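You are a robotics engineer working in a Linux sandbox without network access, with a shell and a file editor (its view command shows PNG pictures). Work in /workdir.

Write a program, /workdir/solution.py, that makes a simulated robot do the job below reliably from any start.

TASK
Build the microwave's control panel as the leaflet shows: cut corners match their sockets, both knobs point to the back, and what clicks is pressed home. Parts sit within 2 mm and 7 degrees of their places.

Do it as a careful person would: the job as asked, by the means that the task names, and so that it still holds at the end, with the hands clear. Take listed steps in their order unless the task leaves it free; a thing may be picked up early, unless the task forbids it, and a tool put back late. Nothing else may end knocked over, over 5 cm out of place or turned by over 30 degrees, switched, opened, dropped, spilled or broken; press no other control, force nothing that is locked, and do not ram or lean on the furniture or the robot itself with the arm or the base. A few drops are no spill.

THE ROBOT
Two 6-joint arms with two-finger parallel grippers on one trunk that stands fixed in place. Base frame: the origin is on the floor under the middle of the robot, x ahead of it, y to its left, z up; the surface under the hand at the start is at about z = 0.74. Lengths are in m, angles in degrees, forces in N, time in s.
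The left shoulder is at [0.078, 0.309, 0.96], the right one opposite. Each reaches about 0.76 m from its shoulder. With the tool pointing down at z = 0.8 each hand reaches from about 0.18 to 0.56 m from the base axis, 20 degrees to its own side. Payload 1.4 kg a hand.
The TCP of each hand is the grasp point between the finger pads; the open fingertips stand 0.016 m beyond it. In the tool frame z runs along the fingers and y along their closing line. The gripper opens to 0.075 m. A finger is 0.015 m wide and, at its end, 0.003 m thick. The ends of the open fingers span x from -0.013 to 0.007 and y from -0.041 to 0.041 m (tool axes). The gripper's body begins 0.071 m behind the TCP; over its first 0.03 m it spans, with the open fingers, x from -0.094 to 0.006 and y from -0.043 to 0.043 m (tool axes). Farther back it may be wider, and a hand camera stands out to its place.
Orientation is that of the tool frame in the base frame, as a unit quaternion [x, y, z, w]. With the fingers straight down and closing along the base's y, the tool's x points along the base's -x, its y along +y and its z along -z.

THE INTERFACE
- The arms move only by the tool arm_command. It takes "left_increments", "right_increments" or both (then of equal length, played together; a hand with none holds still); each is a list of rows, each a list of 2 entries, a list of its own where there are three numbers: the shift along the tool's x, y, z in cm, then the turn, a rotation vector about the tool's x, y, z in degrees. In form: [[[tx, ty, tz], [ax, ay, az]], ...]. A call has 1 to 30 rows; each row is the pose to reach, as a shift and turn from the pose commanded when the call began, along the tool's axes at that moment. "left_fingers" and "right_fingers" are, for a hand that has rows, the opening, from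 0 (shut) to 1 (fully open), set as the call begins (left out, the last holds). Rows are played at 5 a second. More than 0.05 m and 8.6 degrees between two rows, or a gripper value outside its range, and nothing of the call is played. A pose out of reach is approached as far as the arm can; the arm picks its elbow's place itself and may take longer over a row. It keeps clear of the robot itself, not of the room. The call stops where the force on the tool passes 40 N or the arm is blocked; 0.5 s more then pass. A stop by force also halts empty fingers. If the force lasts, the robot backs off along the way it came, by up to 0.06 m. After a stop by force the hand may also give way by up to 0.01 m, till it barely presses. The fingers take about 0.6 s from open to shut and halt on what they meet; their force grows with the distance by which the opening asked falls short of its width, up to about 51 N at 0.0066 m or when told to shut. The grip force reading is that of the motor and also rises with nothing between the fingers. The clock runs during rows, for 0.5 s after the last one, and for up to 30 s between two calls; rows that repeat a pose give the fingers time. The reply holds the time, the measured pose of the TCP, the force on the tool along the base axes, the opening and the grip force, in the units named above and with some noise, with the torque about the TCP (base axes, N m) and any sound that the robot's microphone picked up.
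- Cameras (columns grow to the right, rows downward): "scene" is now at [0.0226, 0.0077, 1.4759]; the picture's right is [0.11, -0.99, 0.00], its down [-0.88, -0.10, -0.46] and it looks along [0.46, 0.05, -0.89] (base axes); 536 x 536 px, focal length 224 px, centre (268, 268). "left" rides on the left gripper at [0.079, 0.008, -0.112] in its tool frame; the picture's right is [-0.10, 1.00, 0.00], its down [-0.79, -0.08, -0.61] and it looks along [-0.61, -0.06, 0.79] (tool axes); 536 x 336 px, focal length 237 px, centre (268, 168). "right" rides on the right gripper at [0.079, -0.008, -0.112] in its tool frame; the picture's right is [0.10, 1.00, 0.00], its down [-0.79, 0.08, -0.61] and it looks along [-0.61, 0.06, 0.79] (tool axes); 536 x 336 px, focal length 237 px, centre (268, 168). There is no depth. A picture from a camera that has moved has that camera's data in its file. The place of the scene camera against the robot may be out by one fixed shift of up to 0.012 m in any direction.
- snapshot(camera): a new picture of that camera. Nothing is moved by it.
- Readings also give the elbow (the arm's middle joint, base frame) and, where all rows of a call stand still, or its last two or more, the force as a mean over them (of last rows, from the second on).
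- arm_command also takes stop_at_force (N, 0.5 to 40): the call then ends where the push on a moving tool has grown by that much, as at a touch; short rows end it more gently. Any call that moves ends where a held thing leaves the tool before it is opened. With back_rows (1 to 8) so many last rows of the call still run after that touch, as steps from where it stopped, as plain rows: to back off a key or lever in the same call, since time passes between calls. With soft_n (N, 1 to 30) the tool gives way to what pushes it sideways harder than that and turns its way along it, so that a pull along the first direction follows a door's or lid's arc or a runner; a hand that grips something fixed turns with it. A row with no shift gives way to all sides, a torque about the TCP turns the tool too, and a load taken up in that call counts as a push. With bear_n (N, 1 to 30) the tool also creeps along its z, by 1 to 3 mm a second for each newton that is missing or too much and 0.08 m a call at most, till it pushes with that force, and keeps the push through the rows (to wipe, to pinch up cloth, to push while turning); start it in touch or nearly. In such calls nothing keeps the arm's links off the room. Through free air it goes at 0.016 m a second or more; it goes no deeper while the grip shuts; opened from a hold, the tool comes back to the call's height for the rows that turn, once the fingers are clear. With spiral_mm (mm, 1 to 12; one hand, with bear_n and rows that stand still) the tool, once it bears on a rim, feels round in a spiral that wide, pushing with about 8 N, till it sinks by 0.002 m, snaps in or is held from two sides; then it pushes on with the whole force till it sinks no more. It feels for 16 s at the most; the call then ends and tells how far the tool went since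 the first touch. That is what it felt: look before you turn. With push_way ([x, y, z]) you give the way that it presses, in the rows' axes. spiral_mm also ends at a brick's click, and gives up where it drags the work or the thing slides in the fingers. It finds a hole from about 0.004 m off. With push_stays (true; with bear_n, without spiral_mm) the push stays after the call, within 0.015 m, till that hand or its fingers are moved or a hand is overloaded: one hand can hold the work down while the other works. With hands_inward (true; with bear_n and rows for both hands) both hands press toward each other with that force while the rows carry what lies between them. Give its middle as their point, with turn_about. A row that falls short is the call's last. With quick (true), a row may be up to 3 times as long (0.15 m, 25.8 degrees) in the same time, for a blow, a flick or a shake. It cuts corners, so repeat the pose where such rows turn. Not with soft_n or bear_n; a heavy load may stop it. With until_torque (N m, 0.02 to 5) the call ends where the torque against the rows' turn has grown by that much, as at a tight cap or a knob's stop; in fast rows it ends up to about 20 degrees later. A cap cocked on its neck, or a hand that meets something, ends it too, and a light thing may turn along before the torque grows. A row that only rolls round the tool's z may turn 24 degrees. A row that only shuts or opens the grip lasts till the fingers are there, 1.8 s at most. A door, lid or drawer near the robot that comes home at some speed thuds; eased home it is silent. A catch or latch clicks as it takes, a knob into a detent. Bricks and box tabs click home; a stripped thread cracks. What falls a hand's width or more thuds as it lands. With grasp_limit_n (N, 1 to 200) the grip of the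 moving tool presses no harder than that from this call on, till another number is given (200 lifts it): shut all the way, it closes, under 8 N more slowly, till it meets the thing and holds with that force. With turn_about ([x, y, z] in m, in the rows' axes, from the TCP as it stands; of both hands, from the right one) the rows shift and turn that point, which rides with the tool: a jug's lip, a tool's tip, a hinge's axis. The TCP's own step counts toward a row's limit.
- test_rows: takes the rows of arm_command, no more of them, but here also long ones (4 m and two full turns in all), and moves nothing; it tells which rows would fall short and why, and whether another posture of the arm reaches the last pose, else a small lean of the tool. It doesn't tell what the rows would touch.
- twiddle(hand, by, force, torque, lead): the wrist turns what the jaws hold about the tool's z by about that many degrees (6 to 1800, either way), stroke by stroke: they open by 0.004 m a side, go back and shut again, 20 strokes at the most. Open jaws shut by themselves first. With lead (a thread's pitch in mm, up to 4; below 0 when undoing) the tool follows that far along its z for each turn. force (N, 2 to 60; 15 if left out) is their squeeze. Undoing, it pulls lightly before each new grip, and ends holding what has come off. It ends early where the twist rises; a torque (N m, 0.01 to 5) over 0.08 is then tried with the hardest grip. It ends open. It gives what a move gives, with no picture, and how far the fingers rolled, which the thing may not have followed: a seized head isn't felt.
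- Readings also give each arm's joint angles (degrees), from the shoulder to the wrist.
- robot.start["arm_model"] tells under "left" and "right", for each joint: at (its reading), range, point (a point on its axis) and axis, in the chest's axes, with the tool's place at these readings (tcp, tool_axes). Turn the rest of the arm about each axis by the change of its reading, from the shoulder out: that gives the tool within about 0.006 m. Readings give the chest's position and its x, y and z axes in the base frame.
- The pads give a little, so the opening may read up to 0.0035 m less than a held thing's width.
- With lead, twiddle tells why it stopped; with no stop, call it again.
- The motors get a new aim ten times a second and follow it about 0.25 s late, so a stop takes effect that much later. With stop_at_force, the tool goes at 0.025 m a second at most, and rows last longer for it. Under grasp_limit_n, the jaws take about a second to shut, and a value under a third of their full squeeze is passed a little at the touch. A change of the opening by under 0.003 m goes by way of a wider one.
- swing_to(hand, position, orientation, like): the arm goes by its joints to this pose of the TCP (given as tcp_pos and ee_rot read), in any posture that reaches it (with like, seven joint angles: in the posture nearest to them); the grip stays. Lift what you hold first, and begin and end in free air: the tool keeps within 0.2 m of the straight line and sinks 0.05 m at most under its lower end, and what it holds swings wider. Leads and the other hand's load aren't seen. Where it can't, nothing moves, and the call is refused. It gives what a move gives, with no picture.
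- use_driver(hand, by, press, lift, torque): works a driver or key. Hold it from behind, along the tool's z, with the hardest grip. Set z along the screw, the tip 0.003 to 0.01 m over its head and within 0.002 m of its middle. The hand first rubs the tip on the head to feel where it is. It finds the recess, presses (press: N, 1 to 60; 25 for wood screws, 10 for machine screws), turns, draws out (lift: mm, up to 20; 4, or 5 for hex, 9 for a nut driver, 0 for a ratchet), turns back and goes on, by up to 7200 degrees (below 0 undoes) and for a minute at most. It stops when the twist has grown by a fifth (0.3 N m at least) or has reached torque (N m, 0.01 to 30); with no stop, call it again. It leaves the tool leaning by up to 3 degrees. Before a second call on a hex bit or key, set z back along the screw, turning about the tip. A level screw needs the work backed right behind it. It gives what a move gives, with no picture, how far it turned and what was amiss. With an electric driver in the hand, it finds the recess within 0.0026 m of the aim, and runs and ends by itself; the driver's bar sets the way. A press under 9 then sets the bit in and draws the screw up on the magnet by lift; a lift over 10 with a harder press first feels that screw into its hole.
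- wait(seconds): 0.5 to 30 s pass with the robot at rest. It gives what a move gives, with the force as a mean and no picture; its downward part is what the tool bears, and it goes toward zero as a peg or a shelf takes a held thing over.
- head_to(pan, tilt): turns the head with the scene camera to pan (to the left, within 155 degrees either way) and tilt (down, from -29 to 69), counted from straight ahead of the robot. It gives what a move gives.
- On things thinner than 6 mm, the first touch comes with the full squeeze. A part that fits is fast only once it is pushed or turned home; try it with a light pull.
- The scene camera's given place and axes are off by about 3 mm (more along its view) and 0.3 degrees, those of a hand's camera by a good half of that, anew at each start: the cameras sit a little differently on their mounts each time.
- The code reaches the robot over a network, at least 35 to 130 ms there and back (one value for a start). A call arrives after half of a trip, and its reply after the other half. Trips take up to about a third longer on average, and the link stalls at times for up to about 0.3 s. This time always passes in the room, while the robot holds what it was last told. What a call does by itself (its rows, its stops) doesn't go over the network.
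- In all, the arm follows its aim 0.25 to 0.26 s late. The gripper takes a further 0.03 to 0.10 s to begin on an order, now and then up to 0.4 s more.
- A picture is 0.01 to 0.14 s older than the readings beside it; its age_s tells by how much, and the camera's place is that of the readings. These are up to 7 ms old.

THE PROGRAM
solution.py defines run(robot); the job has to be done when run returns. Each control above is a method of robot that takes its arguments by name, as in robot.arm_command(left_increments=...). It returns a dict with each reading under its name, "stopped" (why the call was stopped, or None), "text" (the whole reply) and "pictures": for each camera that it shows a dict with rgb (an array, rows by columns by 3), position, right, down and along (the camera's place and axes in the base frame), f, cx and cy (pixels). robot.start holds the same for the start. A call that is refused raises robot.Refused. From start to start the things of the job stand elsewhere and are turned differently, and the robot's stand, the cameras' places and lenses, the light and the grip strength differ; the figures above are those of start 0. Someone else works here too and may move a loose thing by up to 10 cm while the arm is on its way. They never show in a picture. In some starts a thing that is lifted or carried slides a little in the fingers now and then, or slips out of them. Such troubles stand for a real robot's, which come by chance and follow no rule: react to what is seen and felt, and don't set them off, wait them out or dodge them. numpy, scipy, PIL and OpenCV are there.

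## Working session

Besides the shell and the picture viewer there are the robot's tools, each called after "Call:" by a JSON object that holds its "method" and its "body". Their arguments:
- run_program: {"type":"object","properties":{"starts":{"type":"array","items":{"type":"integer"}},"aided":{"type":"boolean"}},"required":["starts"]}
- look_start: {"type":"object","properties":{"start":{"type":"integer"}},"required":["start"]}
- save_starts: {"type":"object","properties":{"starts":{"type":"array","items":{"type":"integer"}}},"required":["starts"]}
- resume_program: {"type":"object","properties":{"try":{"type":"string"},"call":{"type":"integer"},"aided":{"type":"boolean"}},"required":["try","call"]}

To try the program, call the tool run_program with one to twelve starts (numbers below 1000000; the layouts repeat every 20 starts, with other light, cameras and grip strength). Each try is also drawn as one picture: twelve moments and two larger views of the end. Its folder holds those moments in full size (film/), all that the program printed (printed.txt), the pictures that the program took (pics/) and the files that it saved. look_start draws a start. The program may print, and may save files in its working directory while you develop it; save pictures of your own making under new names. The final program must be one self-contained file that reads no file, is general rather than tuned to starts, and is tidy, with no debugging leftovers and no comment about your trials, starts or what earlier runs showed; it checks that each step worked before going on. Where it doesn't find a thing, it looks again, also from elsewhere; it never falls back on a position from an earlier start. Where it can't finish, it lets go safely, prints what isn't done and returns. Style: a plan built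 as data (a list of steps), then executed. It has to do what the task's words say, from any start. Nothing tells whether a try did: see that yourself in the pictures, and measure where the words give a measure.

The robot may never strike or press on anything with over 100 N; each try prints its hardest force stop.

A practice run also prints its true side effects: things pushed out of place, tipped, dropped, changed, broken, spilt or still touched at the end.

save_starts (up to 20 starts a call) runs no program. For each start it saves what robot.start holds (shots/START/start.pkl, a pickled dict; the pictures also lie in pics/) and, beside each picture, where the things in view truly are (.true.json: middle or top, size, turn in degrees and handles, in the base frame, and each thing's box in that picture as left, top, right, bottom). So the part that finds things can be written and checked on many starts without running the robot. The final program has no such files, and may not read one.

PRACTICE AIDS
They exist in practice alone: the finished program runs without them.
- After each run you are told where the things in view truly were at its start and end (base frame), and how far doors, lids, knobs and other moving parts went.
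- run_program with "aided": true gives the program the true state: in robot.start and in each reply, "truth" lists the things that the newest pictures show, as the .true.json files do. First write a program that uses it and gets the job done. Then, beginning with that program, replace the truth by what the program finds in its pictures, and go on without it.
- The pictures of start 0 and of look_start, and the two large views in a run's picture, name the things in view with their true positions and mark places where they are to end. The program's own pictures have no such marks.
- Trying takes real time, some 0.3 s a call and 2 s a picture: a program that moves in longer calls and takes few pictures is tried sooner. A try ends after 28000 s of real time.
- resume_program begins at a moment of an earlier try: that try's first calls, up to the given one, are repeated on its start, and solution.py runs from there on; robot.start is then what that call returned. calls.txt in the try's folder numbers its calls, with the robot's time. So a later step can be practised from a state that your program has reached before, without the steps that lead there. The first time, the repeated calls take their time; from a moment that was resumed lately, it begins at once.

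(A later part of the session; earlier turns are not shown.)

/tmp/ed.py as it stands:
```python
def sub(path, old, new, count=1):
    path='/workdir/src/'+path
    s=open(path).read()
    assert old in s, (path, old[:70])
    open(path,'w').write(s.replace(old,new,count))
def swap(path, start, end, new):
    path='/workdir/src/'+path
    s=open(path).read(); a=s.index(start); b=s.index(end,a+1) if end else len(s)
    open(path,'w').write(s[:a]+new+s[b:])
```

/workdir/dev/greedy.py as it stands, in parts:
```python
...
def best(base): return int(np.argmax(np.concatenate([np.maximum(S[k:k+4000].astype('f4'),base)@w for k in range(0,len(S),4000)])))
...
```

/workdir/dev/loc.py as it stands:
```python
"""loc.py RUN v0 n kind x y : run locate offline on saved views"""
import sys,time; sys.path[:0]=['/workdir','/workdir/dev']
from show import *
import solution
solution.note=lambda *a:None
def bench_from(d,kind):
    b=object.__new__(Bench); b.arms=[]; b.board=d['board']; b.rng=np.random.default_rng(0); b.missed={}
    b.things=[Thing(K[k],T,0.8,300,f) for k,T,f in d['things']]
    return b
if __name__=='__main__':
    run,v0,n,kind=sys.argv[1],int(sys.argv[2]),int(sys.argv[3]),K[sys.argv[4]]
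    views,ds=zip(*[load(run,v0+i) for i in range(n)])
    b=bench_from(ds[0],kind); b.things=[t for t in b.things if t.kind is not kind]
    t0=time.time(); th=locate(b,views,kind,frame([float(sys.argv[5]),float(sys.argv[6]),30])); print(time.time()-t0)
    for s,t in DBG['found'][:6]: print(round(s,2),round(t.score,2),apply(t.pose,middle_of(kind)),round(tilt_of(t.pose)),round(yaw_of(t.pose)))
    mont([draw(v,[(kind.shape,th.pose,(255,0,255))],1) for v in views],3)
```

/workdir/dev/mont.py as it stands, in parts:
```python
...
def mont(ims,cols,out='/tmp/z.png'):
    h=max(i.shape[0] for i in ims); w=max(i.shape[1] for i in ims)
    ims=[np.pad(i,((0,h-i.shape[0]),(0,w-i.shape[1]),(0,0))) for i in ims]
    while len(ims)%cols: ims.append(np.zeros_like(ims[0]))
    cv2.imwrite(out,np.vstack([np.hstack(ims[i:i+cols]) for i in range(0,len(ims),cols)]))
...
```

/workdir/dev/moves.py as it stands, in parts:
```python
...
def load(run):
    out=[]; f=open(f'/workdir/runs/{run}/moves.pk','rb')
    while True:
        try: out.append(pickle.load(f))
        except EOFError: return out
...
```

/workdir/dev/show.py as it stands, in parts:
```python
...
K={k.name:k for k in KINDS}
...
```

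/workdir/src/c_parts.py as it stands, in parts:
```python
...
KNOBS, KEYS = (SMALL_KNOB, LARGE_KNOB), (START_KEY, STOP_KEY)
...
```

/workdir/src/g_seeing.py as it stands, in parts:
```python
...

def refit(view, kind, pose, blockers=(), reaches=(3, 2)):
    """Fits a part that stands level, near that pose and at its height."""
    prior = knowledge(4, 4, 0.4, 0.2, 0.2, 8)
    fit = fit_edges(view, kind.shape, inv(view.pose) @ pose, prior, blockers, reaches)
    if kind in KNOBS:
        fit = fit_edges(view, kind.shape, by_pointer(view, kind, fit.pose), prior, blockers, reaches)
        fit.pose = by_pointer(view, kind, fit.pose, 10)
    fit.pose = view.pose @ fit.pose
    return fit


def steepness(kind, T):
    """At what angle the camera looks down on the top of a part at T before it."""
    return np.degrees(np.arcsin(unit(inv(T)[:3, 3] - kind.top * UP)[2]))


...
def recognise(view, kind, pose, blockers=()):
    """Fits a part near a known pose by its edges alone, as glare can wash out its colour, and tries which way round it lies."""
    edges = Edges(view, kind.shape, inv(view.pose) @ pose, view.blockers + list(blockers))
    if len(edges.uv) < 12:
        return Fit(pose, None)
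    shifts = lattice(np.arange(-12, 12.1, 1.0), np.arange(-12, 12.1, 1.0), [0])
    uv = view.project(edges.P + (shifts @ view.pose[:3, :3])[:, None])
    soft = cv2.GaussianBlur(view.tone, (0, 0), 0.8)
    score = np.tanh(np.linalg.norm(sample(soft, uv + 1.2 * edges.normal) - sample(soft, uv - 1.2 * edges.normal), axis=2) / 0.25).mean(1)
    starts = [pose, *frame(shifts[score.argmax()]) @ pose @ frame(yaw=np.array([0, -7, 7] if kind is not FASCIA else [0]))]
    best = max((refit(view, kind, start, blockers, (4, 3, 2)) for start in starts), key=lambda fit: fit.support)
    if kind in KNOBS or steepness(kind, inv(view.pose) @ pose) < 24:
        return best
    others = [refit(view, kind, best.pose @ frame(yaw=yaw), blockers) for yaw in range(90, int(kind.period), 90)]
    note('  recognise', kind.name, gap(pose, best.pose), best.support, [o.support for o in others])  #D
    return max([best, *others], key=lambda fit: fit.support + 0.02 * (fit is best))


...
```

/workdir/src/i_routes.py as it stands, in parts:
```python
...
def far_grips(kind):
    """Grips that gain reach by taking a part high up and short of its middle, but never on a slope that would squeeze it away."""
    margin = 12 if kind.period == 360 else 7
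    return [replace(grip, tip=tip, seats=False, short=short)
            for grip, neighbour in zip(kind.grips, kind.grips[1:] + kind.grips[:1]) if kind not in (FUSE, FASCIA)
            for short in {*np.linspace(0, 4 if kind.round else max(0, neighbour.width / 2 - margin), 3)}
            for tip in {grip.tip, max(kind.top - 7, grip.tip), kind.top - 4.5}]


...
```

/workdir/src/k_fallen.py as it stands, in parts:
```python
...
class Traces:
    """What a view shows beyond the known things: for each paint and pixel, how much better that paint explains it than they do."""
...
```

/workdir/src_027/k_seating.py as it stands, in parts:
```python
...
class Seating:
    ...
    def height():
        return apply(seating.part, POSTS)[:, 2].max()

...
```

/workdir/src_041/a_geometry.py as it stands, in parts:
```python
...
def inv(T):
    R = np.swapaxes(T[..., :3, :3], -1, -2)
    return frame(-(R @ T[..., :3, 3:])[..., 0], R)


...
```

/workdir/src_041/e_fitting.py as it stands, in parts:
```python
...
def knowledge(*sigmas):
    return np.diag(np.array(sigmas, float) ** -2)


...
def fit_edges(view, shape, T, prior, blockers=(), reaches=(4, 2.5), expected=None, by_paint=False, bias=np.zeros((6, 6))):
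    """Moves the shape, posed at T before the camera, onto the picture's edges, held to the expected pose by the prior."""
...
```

View /tmp/z.png

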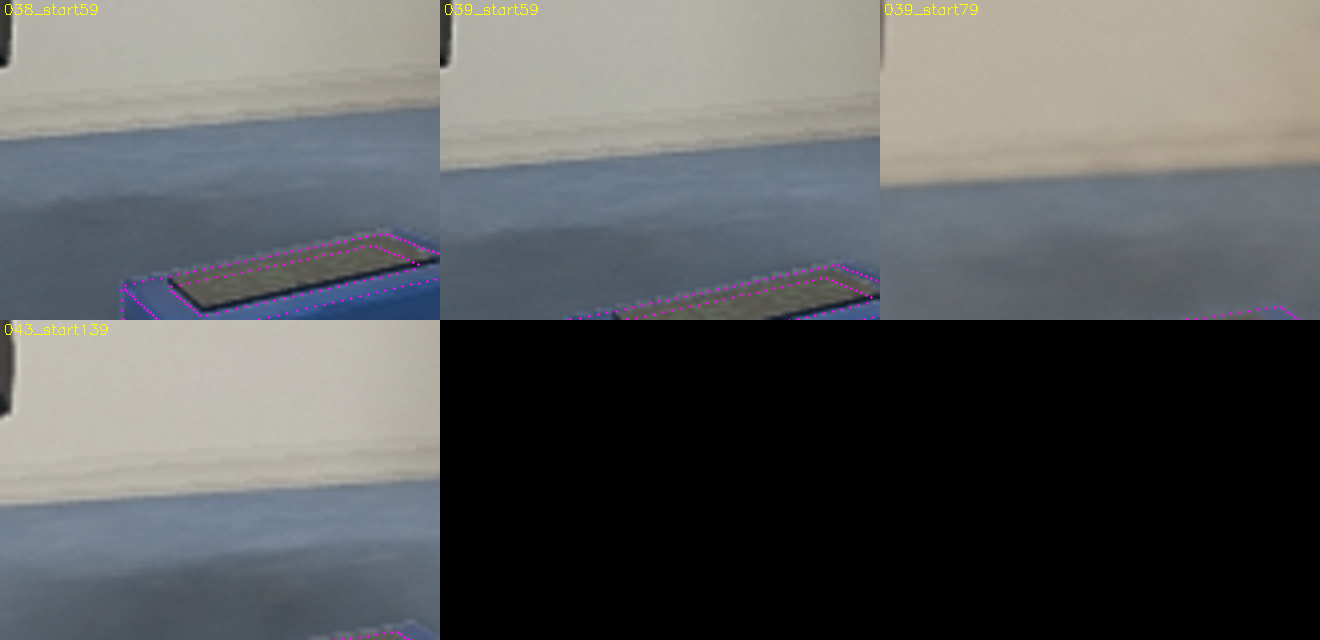

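```bash
cd /workdir; python3 - <<'EOF'
import sys; sys.path.insert(0,'/workdir/dev')
from ed import *
swap('g_seeing.py','def refit(','    fit = fit_edges(view, kind.shape, inv(view.pose) @ pose, prior','''def refit(view, kind, pose, blockers=(), reaches=(3, 2), height=0.4):
    """Fits a part that stands level, near that pose and within about so many mm of its height."""
    prior = knowledge(4, 4, height, 0.2, 0.2, 8)
''')
sub('g_seeing.py',"""    if kind in KNOBS or steepness(kind, inv(view.pose) @ pose) < 24:
        return best
""","""    if steepness(kind, inv(view.pose) @ pose) < 24:
        return refit(view, kind, best.pose, blockers, (3, 2, 2), 3.0)
    if kind in KNOBS:
        return best
""")
sub('i_routes.py',"margin = 12 if kind.period == 360 else 7","margin = max(7, 0.2 * kind.size[:2].min() + 3.5) if kind.period == 360 else 7")
EOF
./build.sh dev/x_drop.py
cat > /tmp/a.py <<'EOF'
import sys; sys.path[:0]=['/workdir','/workdir/dev']
from loc import *
cases=pickle.load(open('/workdir/dev/locset.pk','rb')); ims=[]
for i in map(int,sys.argv[1:]):
    c=cases[i]; kind=K[c['kind']]
    v,d=load(c['run'],c['v0']+1); b=bench_from(d,kind); t=Traces(b,v,kind)
    g=((t.image[...,3]+1)/2.5*255).astype('u1')
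    ims+=[v.rgb[:220,100:440,::-1].astype('u1'),np.dstack([g]*3)[:220,100:440]]
mont([np.ascontiguousarray(i[::-1,::-1]) for i in ims],4)
EOF
python3 /tmp/a.py 179 181 184 20 16 107 189 5
```

```text
(no output)
```

View /tmp/z.png

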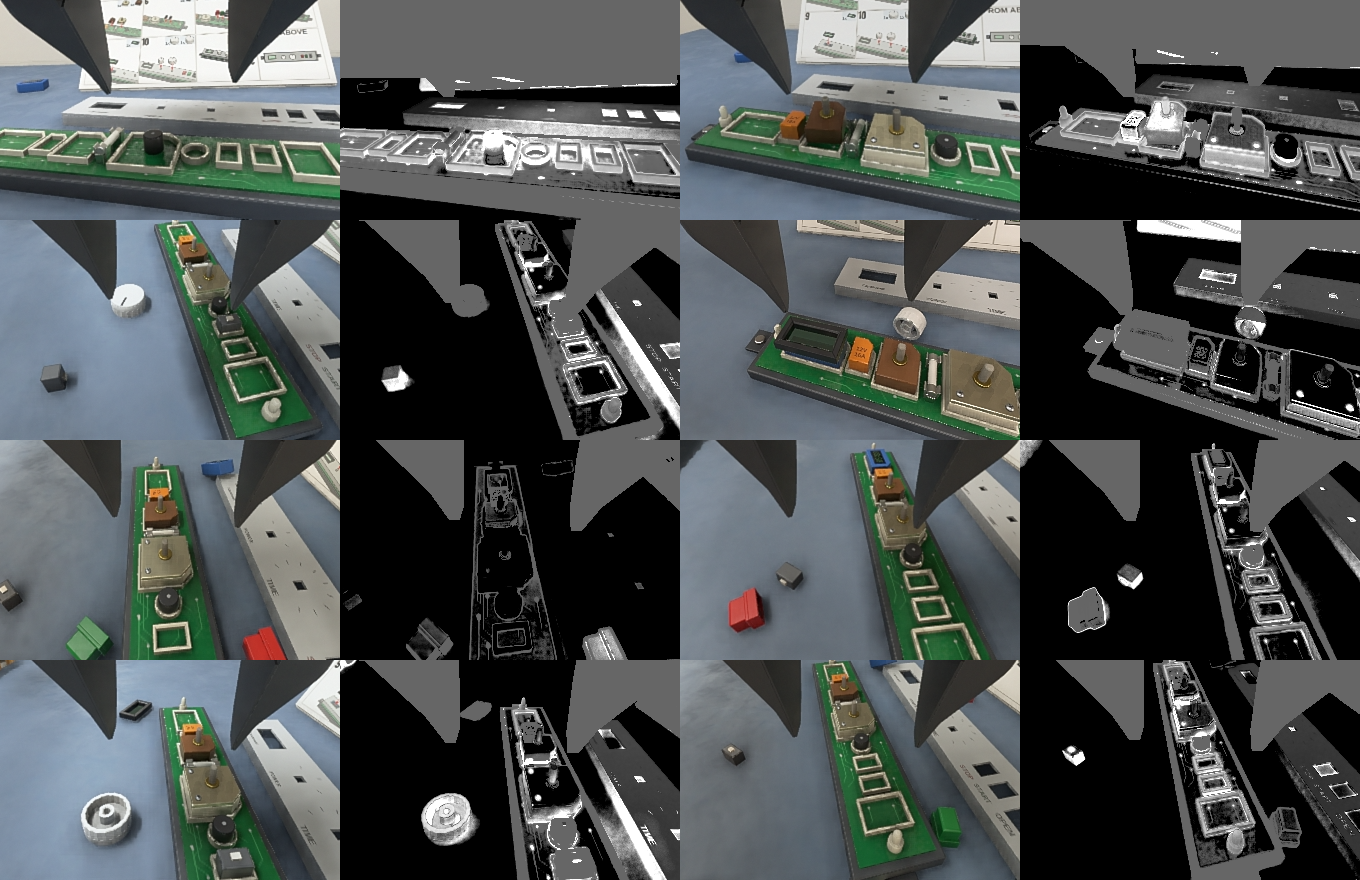

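```bash
cd /workdir && ls && wc -l src/* && cat build.sh final.sh && ls dev
```

```text
build.sh
dev
final.sh
final_041.py
log.txt
pics
runs
shots
solution.py
src
src_024
src_027
src_028
src_029
src_030
src_031
src_034
src_040
src_041
start0
   104 src/a_geometry.py
    84 src/b_shapes.py
   157 src/c_parts.py
    40 src/d_kinematics.py
   162 src/e_fitting.py
   264 src/f_arm.py
   356 src/g_seeing.py
    96 src/h_planning.py
   174 src/i_routes.py
   339 src/j_handling.py
   175 src/k_fallen.py
   273 src/k_seating.py
   211 src/l_job.py
    24 src/m_run.py
  2459 total
#!/bin/bash
# usage: build.sh main-file   (debug build)
cd /workdir; cat src/[a-w]_*.py dev/dbg.py "$@" > solution.py; python3 -c "import solution" 
#!/bin/bash
# final build: all modules, debug lines stripped
cd /workdir; cat src/[a-w]_*.py | grep -v '#D$' > solution.py; python3 -c "import solution" && wc -l solution.py
am.py
arm0.py
ba.pkl
ba.py
base.py
bias.py
bias2.py
bmodel.py
body.py
body2.py
ckhold.py
cover.py
crop.py
dbg.py
dsm.py
e1.py
ed.py
far.py
far2.py
fb18.pkl
fb7.pkl
fb9.pkl
fing.pkl
fing.py
greedy.py
kin.py
lag.py
lay.py
lg.sh
loc.py
locset.pk
locset.py
loczoom.py
mont.py
moves.py
mv.py
pics.py
plansim.py
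pmodel.py
ramp.py
rect.py
show.py
sizes.py
slide.py
slide2.py
slide3.py
sm.py
surv.py
tilt.py
vis.py
why.py
wt.py
x_body.py
x_drop.py
x_far.py
x_full.py
x_job.py
x_one.py
x_pop.py
x_seat.py
x_servo.py
x_stretch.py
x_survey.py
x_under.py
```

```bash
cd /workdir && cat src/k_fallen.py src/l_job.py src/m_run.py
```

```text
# ---------------------------------------------------------------- finding and righting a part that has fallen

TONE_SIGMAS = np.array([0.45, 0.14, 0.12])
QUARTER_TURNS = Rotation.create_group('O').as_matrix()


class Traces:
    """What a view shows beyond the known things: for each paint and pixel, how much better that paint explains it than they do."""

    def __init__(self, bench, view, kind):
        self.view, self.kind = view, kind
        scene = [(shape, bench.board) for shape in (BOLT_TABS, BOARD, CLIPS)] + placed(thing for thing in bench.things if thing.fitted)
        solids = [(apply(T, np.vstack([low, high])), PAINTS.index(paint)) for shape, T in scene for low, high, paint in shape.solids]
        expected = np.zeros(view.rgb.shape[:2], 'u1')
        for corners, paint in sorted(solids, key=lambda solid: solid[0][:, 2].max()):
            cv2.fillConvexPoly(expected, cv2.convexHull(np.round(view.pixel(corners) * 8).astype('i4')), paint, shift=3)
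        present = np.array([cv2.dilate((expected == paint).astype('u1'), np.ones((3, 3), 'u1')) > 0 for paint in range(len(PAINTS))])
        for thing in bench.loose():
            if thing.kind is not kind and thing.score > 0.5:
                present[np.unique(thing.kind.shape.paints)] |= view.cover(bench.in_the_way(view, [thing]), 7)
        seen = Colours(view, []).open
        cast = np.median((view.tone - tone(RGB)[expected])[seen], 0) if seen.any() else 0
        likeness = 0.03 + np.exp(-0.5 * (((view.tone - cast - tone(RGB)[:, None, None]) / TONE_SIGMAS) ** 2).sum(-1))
        self.gains = np.log(likeness / (likeness * present).max(0)).clip(-1, 1.5).astype('f4') * seen
        self.image = np.dstack([view.tone, self.gains[np.unique(kind.shape.paints)].max(0)])

    def patch(self, spots):
        """How much there is of the part's paints about these points."""
        blur = 0.25 * self.kind.size.min() * self.view.focus / 220
        return sample(cv2.GaussianBlur(self.image[..., 3], (0, 0), blur), self.view.pixel(spots))

    def outline(self, poses, width):
        """For each pose, how well the part's outline, taken that wide, parts its own paints from the rest of the picture."""
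        shape, view = self.kind.shape, self.view
        points, a, b = (values[::len(shape.points) // 200 + 1] for values in (shape.points, shape.face_a, shape.face_b))
        T = inv(view.pose) @ poses
        eye = inv(T)[:, :3, 3]
        rim = (eye @ a.T > (points * a).sum(1)) != (eye @ b.T > (points * b).sum(1))
        soft = cv2.GaussianBlur(self.image, (0, 0), 0.6 * width)
        inner, outer = (sample(soft, view.project(apply(T, points + side * width * unit(a + b)))) for side in (-1, 1))
        edge = np.tanh(np.linalg.norm(inner[..., :3] - outer[..., :3], axis=2) / 0.3)
        return ((inner[..., 3] - np.maximum(outer[..., 3], 0) + 0.7 * edge) * rim).sum(1) / (rim.sum(1) + 1)

    def filling(self, pose):
        """The gain over all the pixels that the part would fill, as a share of its usual area."""
        shape, view, T = self.kind.shape, self.view, inv(self.view.pose) @ pose
        v, u = np.nonzero(view.cover([(shape, T)]))
        faces = shape.cast(T, view.rays(np.c_[u, v]))[1] if len(u) else np.zeros(0, int)
        area = self.kind.size @ np.roll(self.kind.size, 1) / 2 * (view.focus / T[2, 3]) ** 2
        return (self.gains[shape.paints[faces], v, u] * (faces >= 0)).sum() / area


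def middle_of(kind):
    return np.array([0, 0, kind.size[2] / 2])


def climb(bench, traces, poses, widths):
    """Improves each of these poses by random steps that get finer. Returns them, the best first."""
    kind = traces[0].kind
    about = frame(middle_of(kind))
    turning = np.degrees(2.6 / np.hypot(kind.size[[1, 0, 0]], kind.size[[2, 2, 1]]))
    for width in widths:
        steps = bench.rng.normal(size=(len(poses), 30, 6)) * np.r_[1, 1, 1, turning] * width * np.linspace(0, 1, 30)[:, None]
        trials = poses[:, None] @ about @ nudge(steps) @ inv(about)
        scores = sum(trace.outline(trials.reshape(-1, 4, 4), width) for trace in traces).reshape(len(poses), -1)
        poses = trials[np.arange(len(poses)), scores.argmax(1)]
    return poses[np.argsort(-scores.max(1))]


def guesses(bench, traces, near):
    """Poses at which a fallen part may rest: mostly where its paints show, and mostly upright."""
    kind, rng, count = traces[0].kind, bench.rng, 8000
    terrain = terrain_of(bench, margin=0.3)
    spots = lattice(np.arange(-130, 131, 3), np.arange(-130, 131, 3), [0]) + near[:3, 3] * [1, 1, 0]
    spots[:, 2] = terrain.under(spots) + kind.size.min() / 2
    shown = np.mean([trace.patch(spots[None])[0] for trace in traces], 0)
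    chance = np.exp(5 * shown - apart(frame(spots), near) / 40)
    spots = rng.choice(spots, count, p=chance / chance.sum()) + rng.normal(size=(count, 3)) * 2
    sides = np.where(rng.random((count, 1, 1)) < 0.5, np.eye(3), rng.choice(QUARTER_TURNS, count))
    axes = rot(rng.normal(size=(count, 3)) * rng.uniform(0, 20, (count, 1))) @ turn(2, rng.uniform(0, 360, count)) @ sides
    if kind is FASCIA:
        axes = near[:3, :3] @ rot(rng.normal(size=(count, 3)) * [12, 3, 6])
        spots = near[:3, 3] + rng.normal(size=(count, 3)) * 20
    poses = frame(spots, axes) @ frame(-middle_of(kind))
    points = kind.shape.points[::len(kind.shape.points) // 80 + 1]
    poses = raised(poses, -terrain.clearance(poses, points) - rng.uniform(0, 5, count))
    scores = sum(np.concatenate([trace.outline(some, 2.5) for some in np.array_split(poses, 8)]) for trace in traces)
    return poses[np.argsort(-scores)[:40]]


def locate(bench, views, kind, near):
    """The likeliest pose of a fallen part in these views, whichever way up it lies."""
    traces = [Traces(bench, view, kind) for view in views]
    poses = climb(bench, traces, guesses(bench, traces, near), (3, 2.5, 2, 2, 1.5, 1.5, 1.2, 1.2))
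    turned = poses[0] @ frame(middle_of(kind), QUARTER_TURNS) @ frame(-middle_of(kind))
    found = []
    for pose in (*poses[:8], *climb(bench, traces, turned, (2, 2, 1.5, 1.5, 1.2, 1.2))[:16]):
        thing = Thing(kind, pose, distance=200, askew=True)
        thing.pose, thing.score = seen_in(bench, views, thing, pose, spread(1.5, 1.5, 1.5, 6, 6, 6))
        filling = np.mean([trace.filling(thing.pose) for trace in traces])
        found.append((thing.score + 0.4 * filling + 0.04 * thing.pose[2, 2], thing))
    DBG['found'] = sorted(found, key=lambda entry: -entry[0])  #D
    return max(found, key=lambda entry: entry[0])[1]


def search(bench, kind, near):
    """Looks from three sides for a part that may have fallen about there, takes it into the list and tells whether it showed."""
    views = list(views_of(bench, level(near, 15), 220, (0, 50, -50)))
    if not views:
        return False
    thing = locate(bench, views, kind, near)
    if kind is FUSE:
        along = thing.pose[:3, 1]
        across = unit(np.cross(along, UP))
        thing.pose = frame(apply(thing.pose, middle_of(kind)), np.c_[across, along, np.cross(across, along)]) @ frame(-middle_of(kind))
    note('NOTE search', kind.name, near[:3, 3], len(views), apply(thing.pose, middle_of(kind)), tilt_of(thing.pose), yaw_of(thing.pose), thing.score, truth_at(thing.pose, 30))  #D
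    if thing.score > 0.55:
        if tilt_of(thing.pose) < 8 and thing.pose[2, 3] < 4:
            thing.pose, thing.askew = level(thing.pose), False
        bench.things = [other for other in bench.things if other.fitted or other.kind is BLOCK or not clash(other, thing)
                        or other.kind is not kind and other.score > 0.6] + [thing]
    return thing.score > 0.55


def releases(tool):
    """Ways to let go of a part that is held any way round, the best first: cost, the hand's pitch and the quarter turns left to go.

    The wrist turns it as near upright as it can, and it drops the rest of the way.
    """
    pitch = np.degrees(np.arctan2(-tool[2, 0], -tool[2, 2]))
    ways = [(pitch - 90 * quarters - given, given, quarters) for given in PITCHES for quarters in range(-2, 3)]
    return sorted((2.5 * abs(quarters) + (lean / 20) ** 2 + ((given - 19) / 42) ** 2, given, quarters)
                  for lean, given, quarters in ways if abs(lean) < 31)


def fallen_picks(bench, thing, terrain):
    """Ways to take up a part that leans or lies on its side, about a closing line that is nearly level."""
    kind, found = thing.kind, []
    for grip in kind.grips:
        closing = thing.pose[:3, :3] @ turn(2, grip.heading)[:, 1]
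        ahead = unit(np.cross(closing, UP))
        waist = frame(apply(thing.pose, [grip.x, 0, (grip.tip + kind.top) / 2]), np.c_[ahead, closing, np.cross(ahead, closing)])
        for depth, price in ((6, 0), (4, 0.1), (2, 0.5), (0, 1.2)) if abs(closing[2]) < 0.55 else ():
            tools = waist @ np.array([grasp(Grip(0, 0, grip.width, -depth), pitch) for pitch in PITCHES])
            tools = tools[apply(tools, PAD)[..., 2].min(1) > 0]
            for arm in bench.arms if len(tools) else ():
                for room in (16, 10, 6):
                    opening = min(grip.width + room, FULL_OPENING)
                    for tool, cost in zip(inv(thing.pose) @ tools, strain(arm, tools, opening, terrain)):
                        hold = Hold(arm, tool, replace(grip, seats=False))
                        cost += price + 6 / room + 3 * abs(closing[2]) + releases(tool)[0][0] + sum(map(hold.likeness, thing.tried))
                        found.append((cost, hold, opening))
    return sorted((entry for entry in found if np.isfinite(entry[0])), key=lambda entry: entry[0])


def stand_up(bench, thing):
    """Takes a fallen part to a free spot of the table and sets it on its foot, or else on a side from which it can be righted next."""
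    kind = thing.kind
    ground = Ground(bench, kind, others_than(bench, thing))
    hold = pick(bench, thing, fallen_picks(bench, thing, ground.sockets))
    spots = (ground.free_spots()[:, None] @ frame(yaw=np.arange(0, 360, kind.period))).reshape(-1, 4, 4)
    choices = []
    for price, pitch, quarters in releases(hold.tool)[:4]:
        lean = frame(R=pointing(0, pitch) @ hold.tool[:3, :3].T) @ frame(-middle_of(kind))
        lean = raised(lean, -apply(lean, kind.shape.corners)[:, 2].min())
        righting = Hold(hold.arm, grasp(Grip(0, 0, 0, 4), -20 if quarters > 0 else 48), hold.grip)
        onward = price + (ground.staging(righting, spots) if quarters else 0)
        choices += [(cost, spot @ lean, False) for cost, spot, _ in ground.rests(replace(hold, tool=lean @ hold.tool), thing.pose, spots, onward)]
    spot = first_reachable(hold, sorted(choices, key=lambda entry: entry[0]))[0]
    note('NOTE stand up', tilt_of(thing.pose), tilt_of(spot))  #D
    put(bench, hold, spot)
    if tilt_of(spot) > 12:
        bench.forget(thing, spot)


# ---------------------------------------------------------------- the job

PLAN = [
    Step(FUSE, -18, 5.1, 9.8, onto_clips, press=(0, 0, 6)),
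    Step(BUZZER, 50, 0, RIM, into_socket, press=(0, 0, 13)),
    Step(RELAY, -74, 0, RIM, into_socket, press=(0, 0, 16.5)),
    Step(DISPLAY, -114, 0, RIM, into_socket, press=(0, 0, 17)),
    Step(TIMER, 14, 0, RIM, into_socket),
    Step(SELECTOR, -44, 0, RIM, into_socket),
    Step(SWITCH, 74, 0, RIM, into_socket, press=(0, 0, 15.5)),
    Step(SWITCH, 98, 0, RIM, into_socket, press=(0, 0, 15.5)),
    Step(PLUNGER, 126, 0, RIM, into_socket),
    Step(START_KEY, 98, 9, 13.4, over_peg, plug=(12, 20)),
    Step(STOP_KEY, 74, 9, 13.4, over_peg, plug=(12, 20)),
    Step(FASCIA, 0, 7.5, 18, onto_posts, press=(-15, 0, 16)),
    Step(BEZEL, -114, 20.4, 23.5, into_socket, press=(0, 0, 3.4), plug=(42.8, 18.3)),
    Step(SMALL_KNOB, -44, 24.5, 34, over_peg, press=(0, 0, 17), plug=(6, 6)),
    Step(LARGE_KNOB, 14, 24.5, 34, over_peg, press=(0, 0, 17), plug=(6, 6)),
]
COVER = [step.kind for step in PLAN].index(FASCIA)


def look_at(bench, spot, wanted):
    """Surveys a spot on the table from close by and from several sides, until something that is wanted shows."""
    for view in views_of(bench, level(spot), 260, (0, 45, -45)):
        bench.survey(view)
        if wanted():
            return


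def find(bench, kind):
    """The likeliest loose part of that kind; if none is known, it is looked for where it was last, among surplus sightings, and everywhere."""
    def candidates():
        return [thing for thing in bench.loose() if thing.kind is kind]

    def enough():
        return sum(thing.score > 0.6 for thing in candidates()) >= bench.lacks(kind)

    lost = bench.missed.pop(kind, None)
    if lost is not None and (lost.tried or not enough()) and not search(bench, kind, lost.pose) and not enough():
        look_at(bench, lost.pose, enough)
    for thing in sorted(bench.loose(), key=worth):
        if not candidates() and sum(other.kind is thing.kind for other in bench.loose()) > bench.lacks(thing.kind):
            thing.score = min(thing.score, 0.3)
            look_at(bench, thing.pose, candidates)
    if not candidates():
        look_around(bench, 10, candidates)
    for x in (0, -110, 110):
        if not candidates():
            search(bench, kind, bench.board @ frame([x, 0, 0]))
    if not candidates():
        raise Trouble(f'the {kind.name} is nowhere to be seen')
    return max(candidates(), key=worth)


def clear_the_way(bench, thing, seats):
    """Moves aside the loose part that stands most in the way of the hand."""
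    movable = [other for other in bench.loose() if other is not thing and other.kind.grips and apart(other.pose, thing.pose) < 280]
    ways = Routes(bench, thing.kind, placed(other for other in bench.things if other not in (thing, *movable)), seats).picks(thing)
    if not ways or not movable:
        raise Trouble(f'no hand can take the {thing.kind.name}')
    _, hold, opening = ways[0]
    blocker = min(movable, key=lambda other: Terrain(None, placed([other])).clearance(thing.pose @ hold.tool, hand_points(opening))
                  + apart(other.pose, thing.pose) / 1000)
    routes = Routes(bench, blocker.kind, others_than(bench, blocker) + [(ELBOW_ROOM, level(thing.pose @ hold.tool))])
    hold = pick(bench, blocker, routes.picks(blocker))
    put(bench, hold, first_reachable(hold, routes.puts(hold, blocker.pose))[0])


def bring(bench, step):
    """Takes a part to its seat, righting it and changing grip on the table as often as needed."""
    seats, thing = step.seats(bench.board), None
    for _ in range(6):
        thing = thing if thing in bench.things else find(bench, step.kind)
        routes = Routes(bench, step.kind, others_than(bench, thing), seats)
        choices = routes.picks(thing) if tilt_of(thing.pose) < 20 else []
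        if not choices:
            stand_up(bench, thing) if thing.askew else clear_the_way(bench, thing, seats)
            continue
        hold = pick(bench, thing, choices)
        pose, is_seat = first_reachable(hold, routes.puts(hold, thing.pose))
        if is_seat:
            return seat(bench, hold, step, pose)
        put(bench, hold, pose)
    raise Trouble(f'the {step.kind.name} comes no nearer to its seat')


def set_down(bench, arm):
    """Puts a held part on the nearest free spot of the table."""
    kind, here = arm.held.kind, arm.pose @ arm.in_hand
    hold = Hold(arm, inv(arm.in_hand), min(kind.grips, key=lambda grip: abs(grip.width - arm.opening)))
    put(bench, hold, first_reachable(hold, Ground(bench, kind, others_than(bench, arm.held)).rests(hold, here))[0])


def free_hand(bench, arm):
    if arm.held is not None and arm.opening > EMPTY:
        arm.relax()
        rise(arm, 25)
        set_down(bench, arm)
    elif arm.held is not None:
        bench.forget(arm.held, arm.pose @ arm.in_hand)
        arm.held = None
    if terrain_of(bench).clearance(arm.pose, hand_points(arm.opening)) < 15:
        arm.grip(min(arm.opening + 6, FULL_OPENING))
        rise(arm, 35)
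    arm.realign()


def recover(bench):
    """Gets the hands empty and clear after trouble, and tells whether they are empty."""
    for arm in bench.arms:
        for _ in range(4):
            try:
                free_hand(bench, arm)
                break
            except Trouble as trouble:
                print(f'While freeing the {arm.side} hand: {trouble}.')
                note('TROUBLE', 'in recovery:', trouble)  #D
    return all(arm.held is None for arm in bench.arms)


def fitted_in(bench, step):
    return next((thing for thing in bench.things if thing.fitted and thing.kind is step.kind
                 and apart(thing.pose, step.seats(bench.board)[0]) < 5), None)


def sits_right(step, thing, pose, support):
    miss = np.abs(gap(thing.pose, pose))
    if thing.kind is FUSE:
        return support > 0.55 and miss[0] < 2.5
    return support > 0.55 and np.hypot(*miss[:2]) < 1.8 and miss[2] < 2.6 and np.hypot(*miss[3:5]) < 5.5 and miss[5] < 6.5


def examine(bench, step, thing):
    """How far a part in its seat is off. If a look from several sides bears out that it sits wrong, it counts as loose again."""
    arm = min(bench.arms, key=lambda arm: apart(arm.pose, thing.pose))
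    views = [bench.look(arm, learn=False)] if apart(arm.pose, thing.pose) < 45 else []
    pose, support = how_it_sits(bench, views, step, thing) if views else (thing.pose, 0.0)
    if not sits_right(step, thing, pose, support):
        views = list(views_of(bench, raised(thing.pose, 12), 185, (-40, 40)))
        pose, support = how_it_sits(bench, views, step, thing)
    if not sits_right(step, thing, pose, support):
        thing.fitted, thing.askew, thing.pose = False, True, pose
        if support < 0.55:
            bench.forget(thing, pose)
        raise Trouble(f'the {thing.kind.name} does not sit right')
    return gap(thing.pose, pose)


def unlatched(bench):
    """How many of the fitted parts that click are not clicked home."""
    return sum(step.press is not None and fitted_in(bench, step) is not None for step in PLAN) - clicks(bench) - len(bench.silent)


def latch_fuse(bench, step, fuse):
    """Presses the fuse in once it is seen to lie between the end stops. If nothing ever clicks, the clips are empty."""
    for _ in range(3):
        examine(bench, step, fuse)
        for _ in range(3):
            centre_fuse(bench, fuse)
            if abs(examine(bench, step, fuse)[1]) < 0.7:
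                break
        poke(bench, fuse, step.press)
        if unlatched(bench) <= 0 and abs(examine(bench, step, fuse)[1]) < 1.5:
            return
    if unlatched(bench) > 0:
        bench.forget(fuse, fuse.pose)
    raise Trouble('the fuse does not go home')


def make_fast(bench, step):
    """Checks a part that has been let go and presses it till it clicks, and after it any neighbour that was heard to come out."""
    thing = fitted_in(bench, step)
    if thing.kind is FUSE:
        latch_fuse(bench, step, thing)
    elif step.press is None or thing.kind in KNOBS:
        examine(bench, step, thing)
    covered = fitted_in(bench, PLAN[COVER]) is not None
    for other in sorted(PLAN[COVER:] if covered else PLAN, key=lambda other: abs(other.x - step.x)):
        if unlatched(bench) > 0 and other.press is not None and fitted_in(bench, other) is not None:
            examine(bench, other, fitted_in(bench, other))
            poke(bench, fitted_in(bench, other), other.press)
    if unlatched(bench) > 0:
        note('NOTE UNLATCHED')  #D
        bench.silent += [step.kind] * unlatched(bench)


def review(bench, steps):
    """Goes over the parts that merely rest in their seats, as the hands may have brushed them since."""
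    for step in steps:
        if step.press is None or step.kind in KNOBS or fitted_in(bench, step) is None:
            carry_out(bench, step)


def carry_out(bench, step):
    for _ in range(7):
        try:
            if fitted_in(bench, step) is None:
                if step is PLAN[COVER]:
                    review(bench, PLAN[:COVER])
                bring(bench, step)
            make_fast(bench, step)
            return
        except Trouble as trouble:
            print(f'Taking up the {step.kind.name} again: {trouble}.')
            note('TROUBLE', trouble)  #D
            if not recover(bench):
                break
    raise Trouble(f'the {step.kind.name} could not be fitted')


def withdraw(bench):
    """Empties the hands and takes them clear of the work."""
    recover(bench)
    for arm in bench.arms:
        with suppress(Trouble):
            park(bench, arm)


def run(robot):
    bench = Bench(robot)
    try:
        take_bearings(bench)
        look_around(bench)
        checkpoint(bench)  #D
        for step in PLAN:
            carry_out(bench, step)
            checkpoint(bench)  #D
        review(bench, PLAN[COVER:])
    except Trouble as trouble:
        print(f'Giving up: {trouble}.')
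    withdraw(bench)
    undone = [f'the {step.kind.name} is not fitted' for step in PLAN if fitted_in(bench, step) is None]
    undone += [f'a click is missing after fitting the {kind.name}' for kind in bench.silent]
    print('Not done: ' + '; '.join(undone) + '.' if undone else 'The panel is built.')
```

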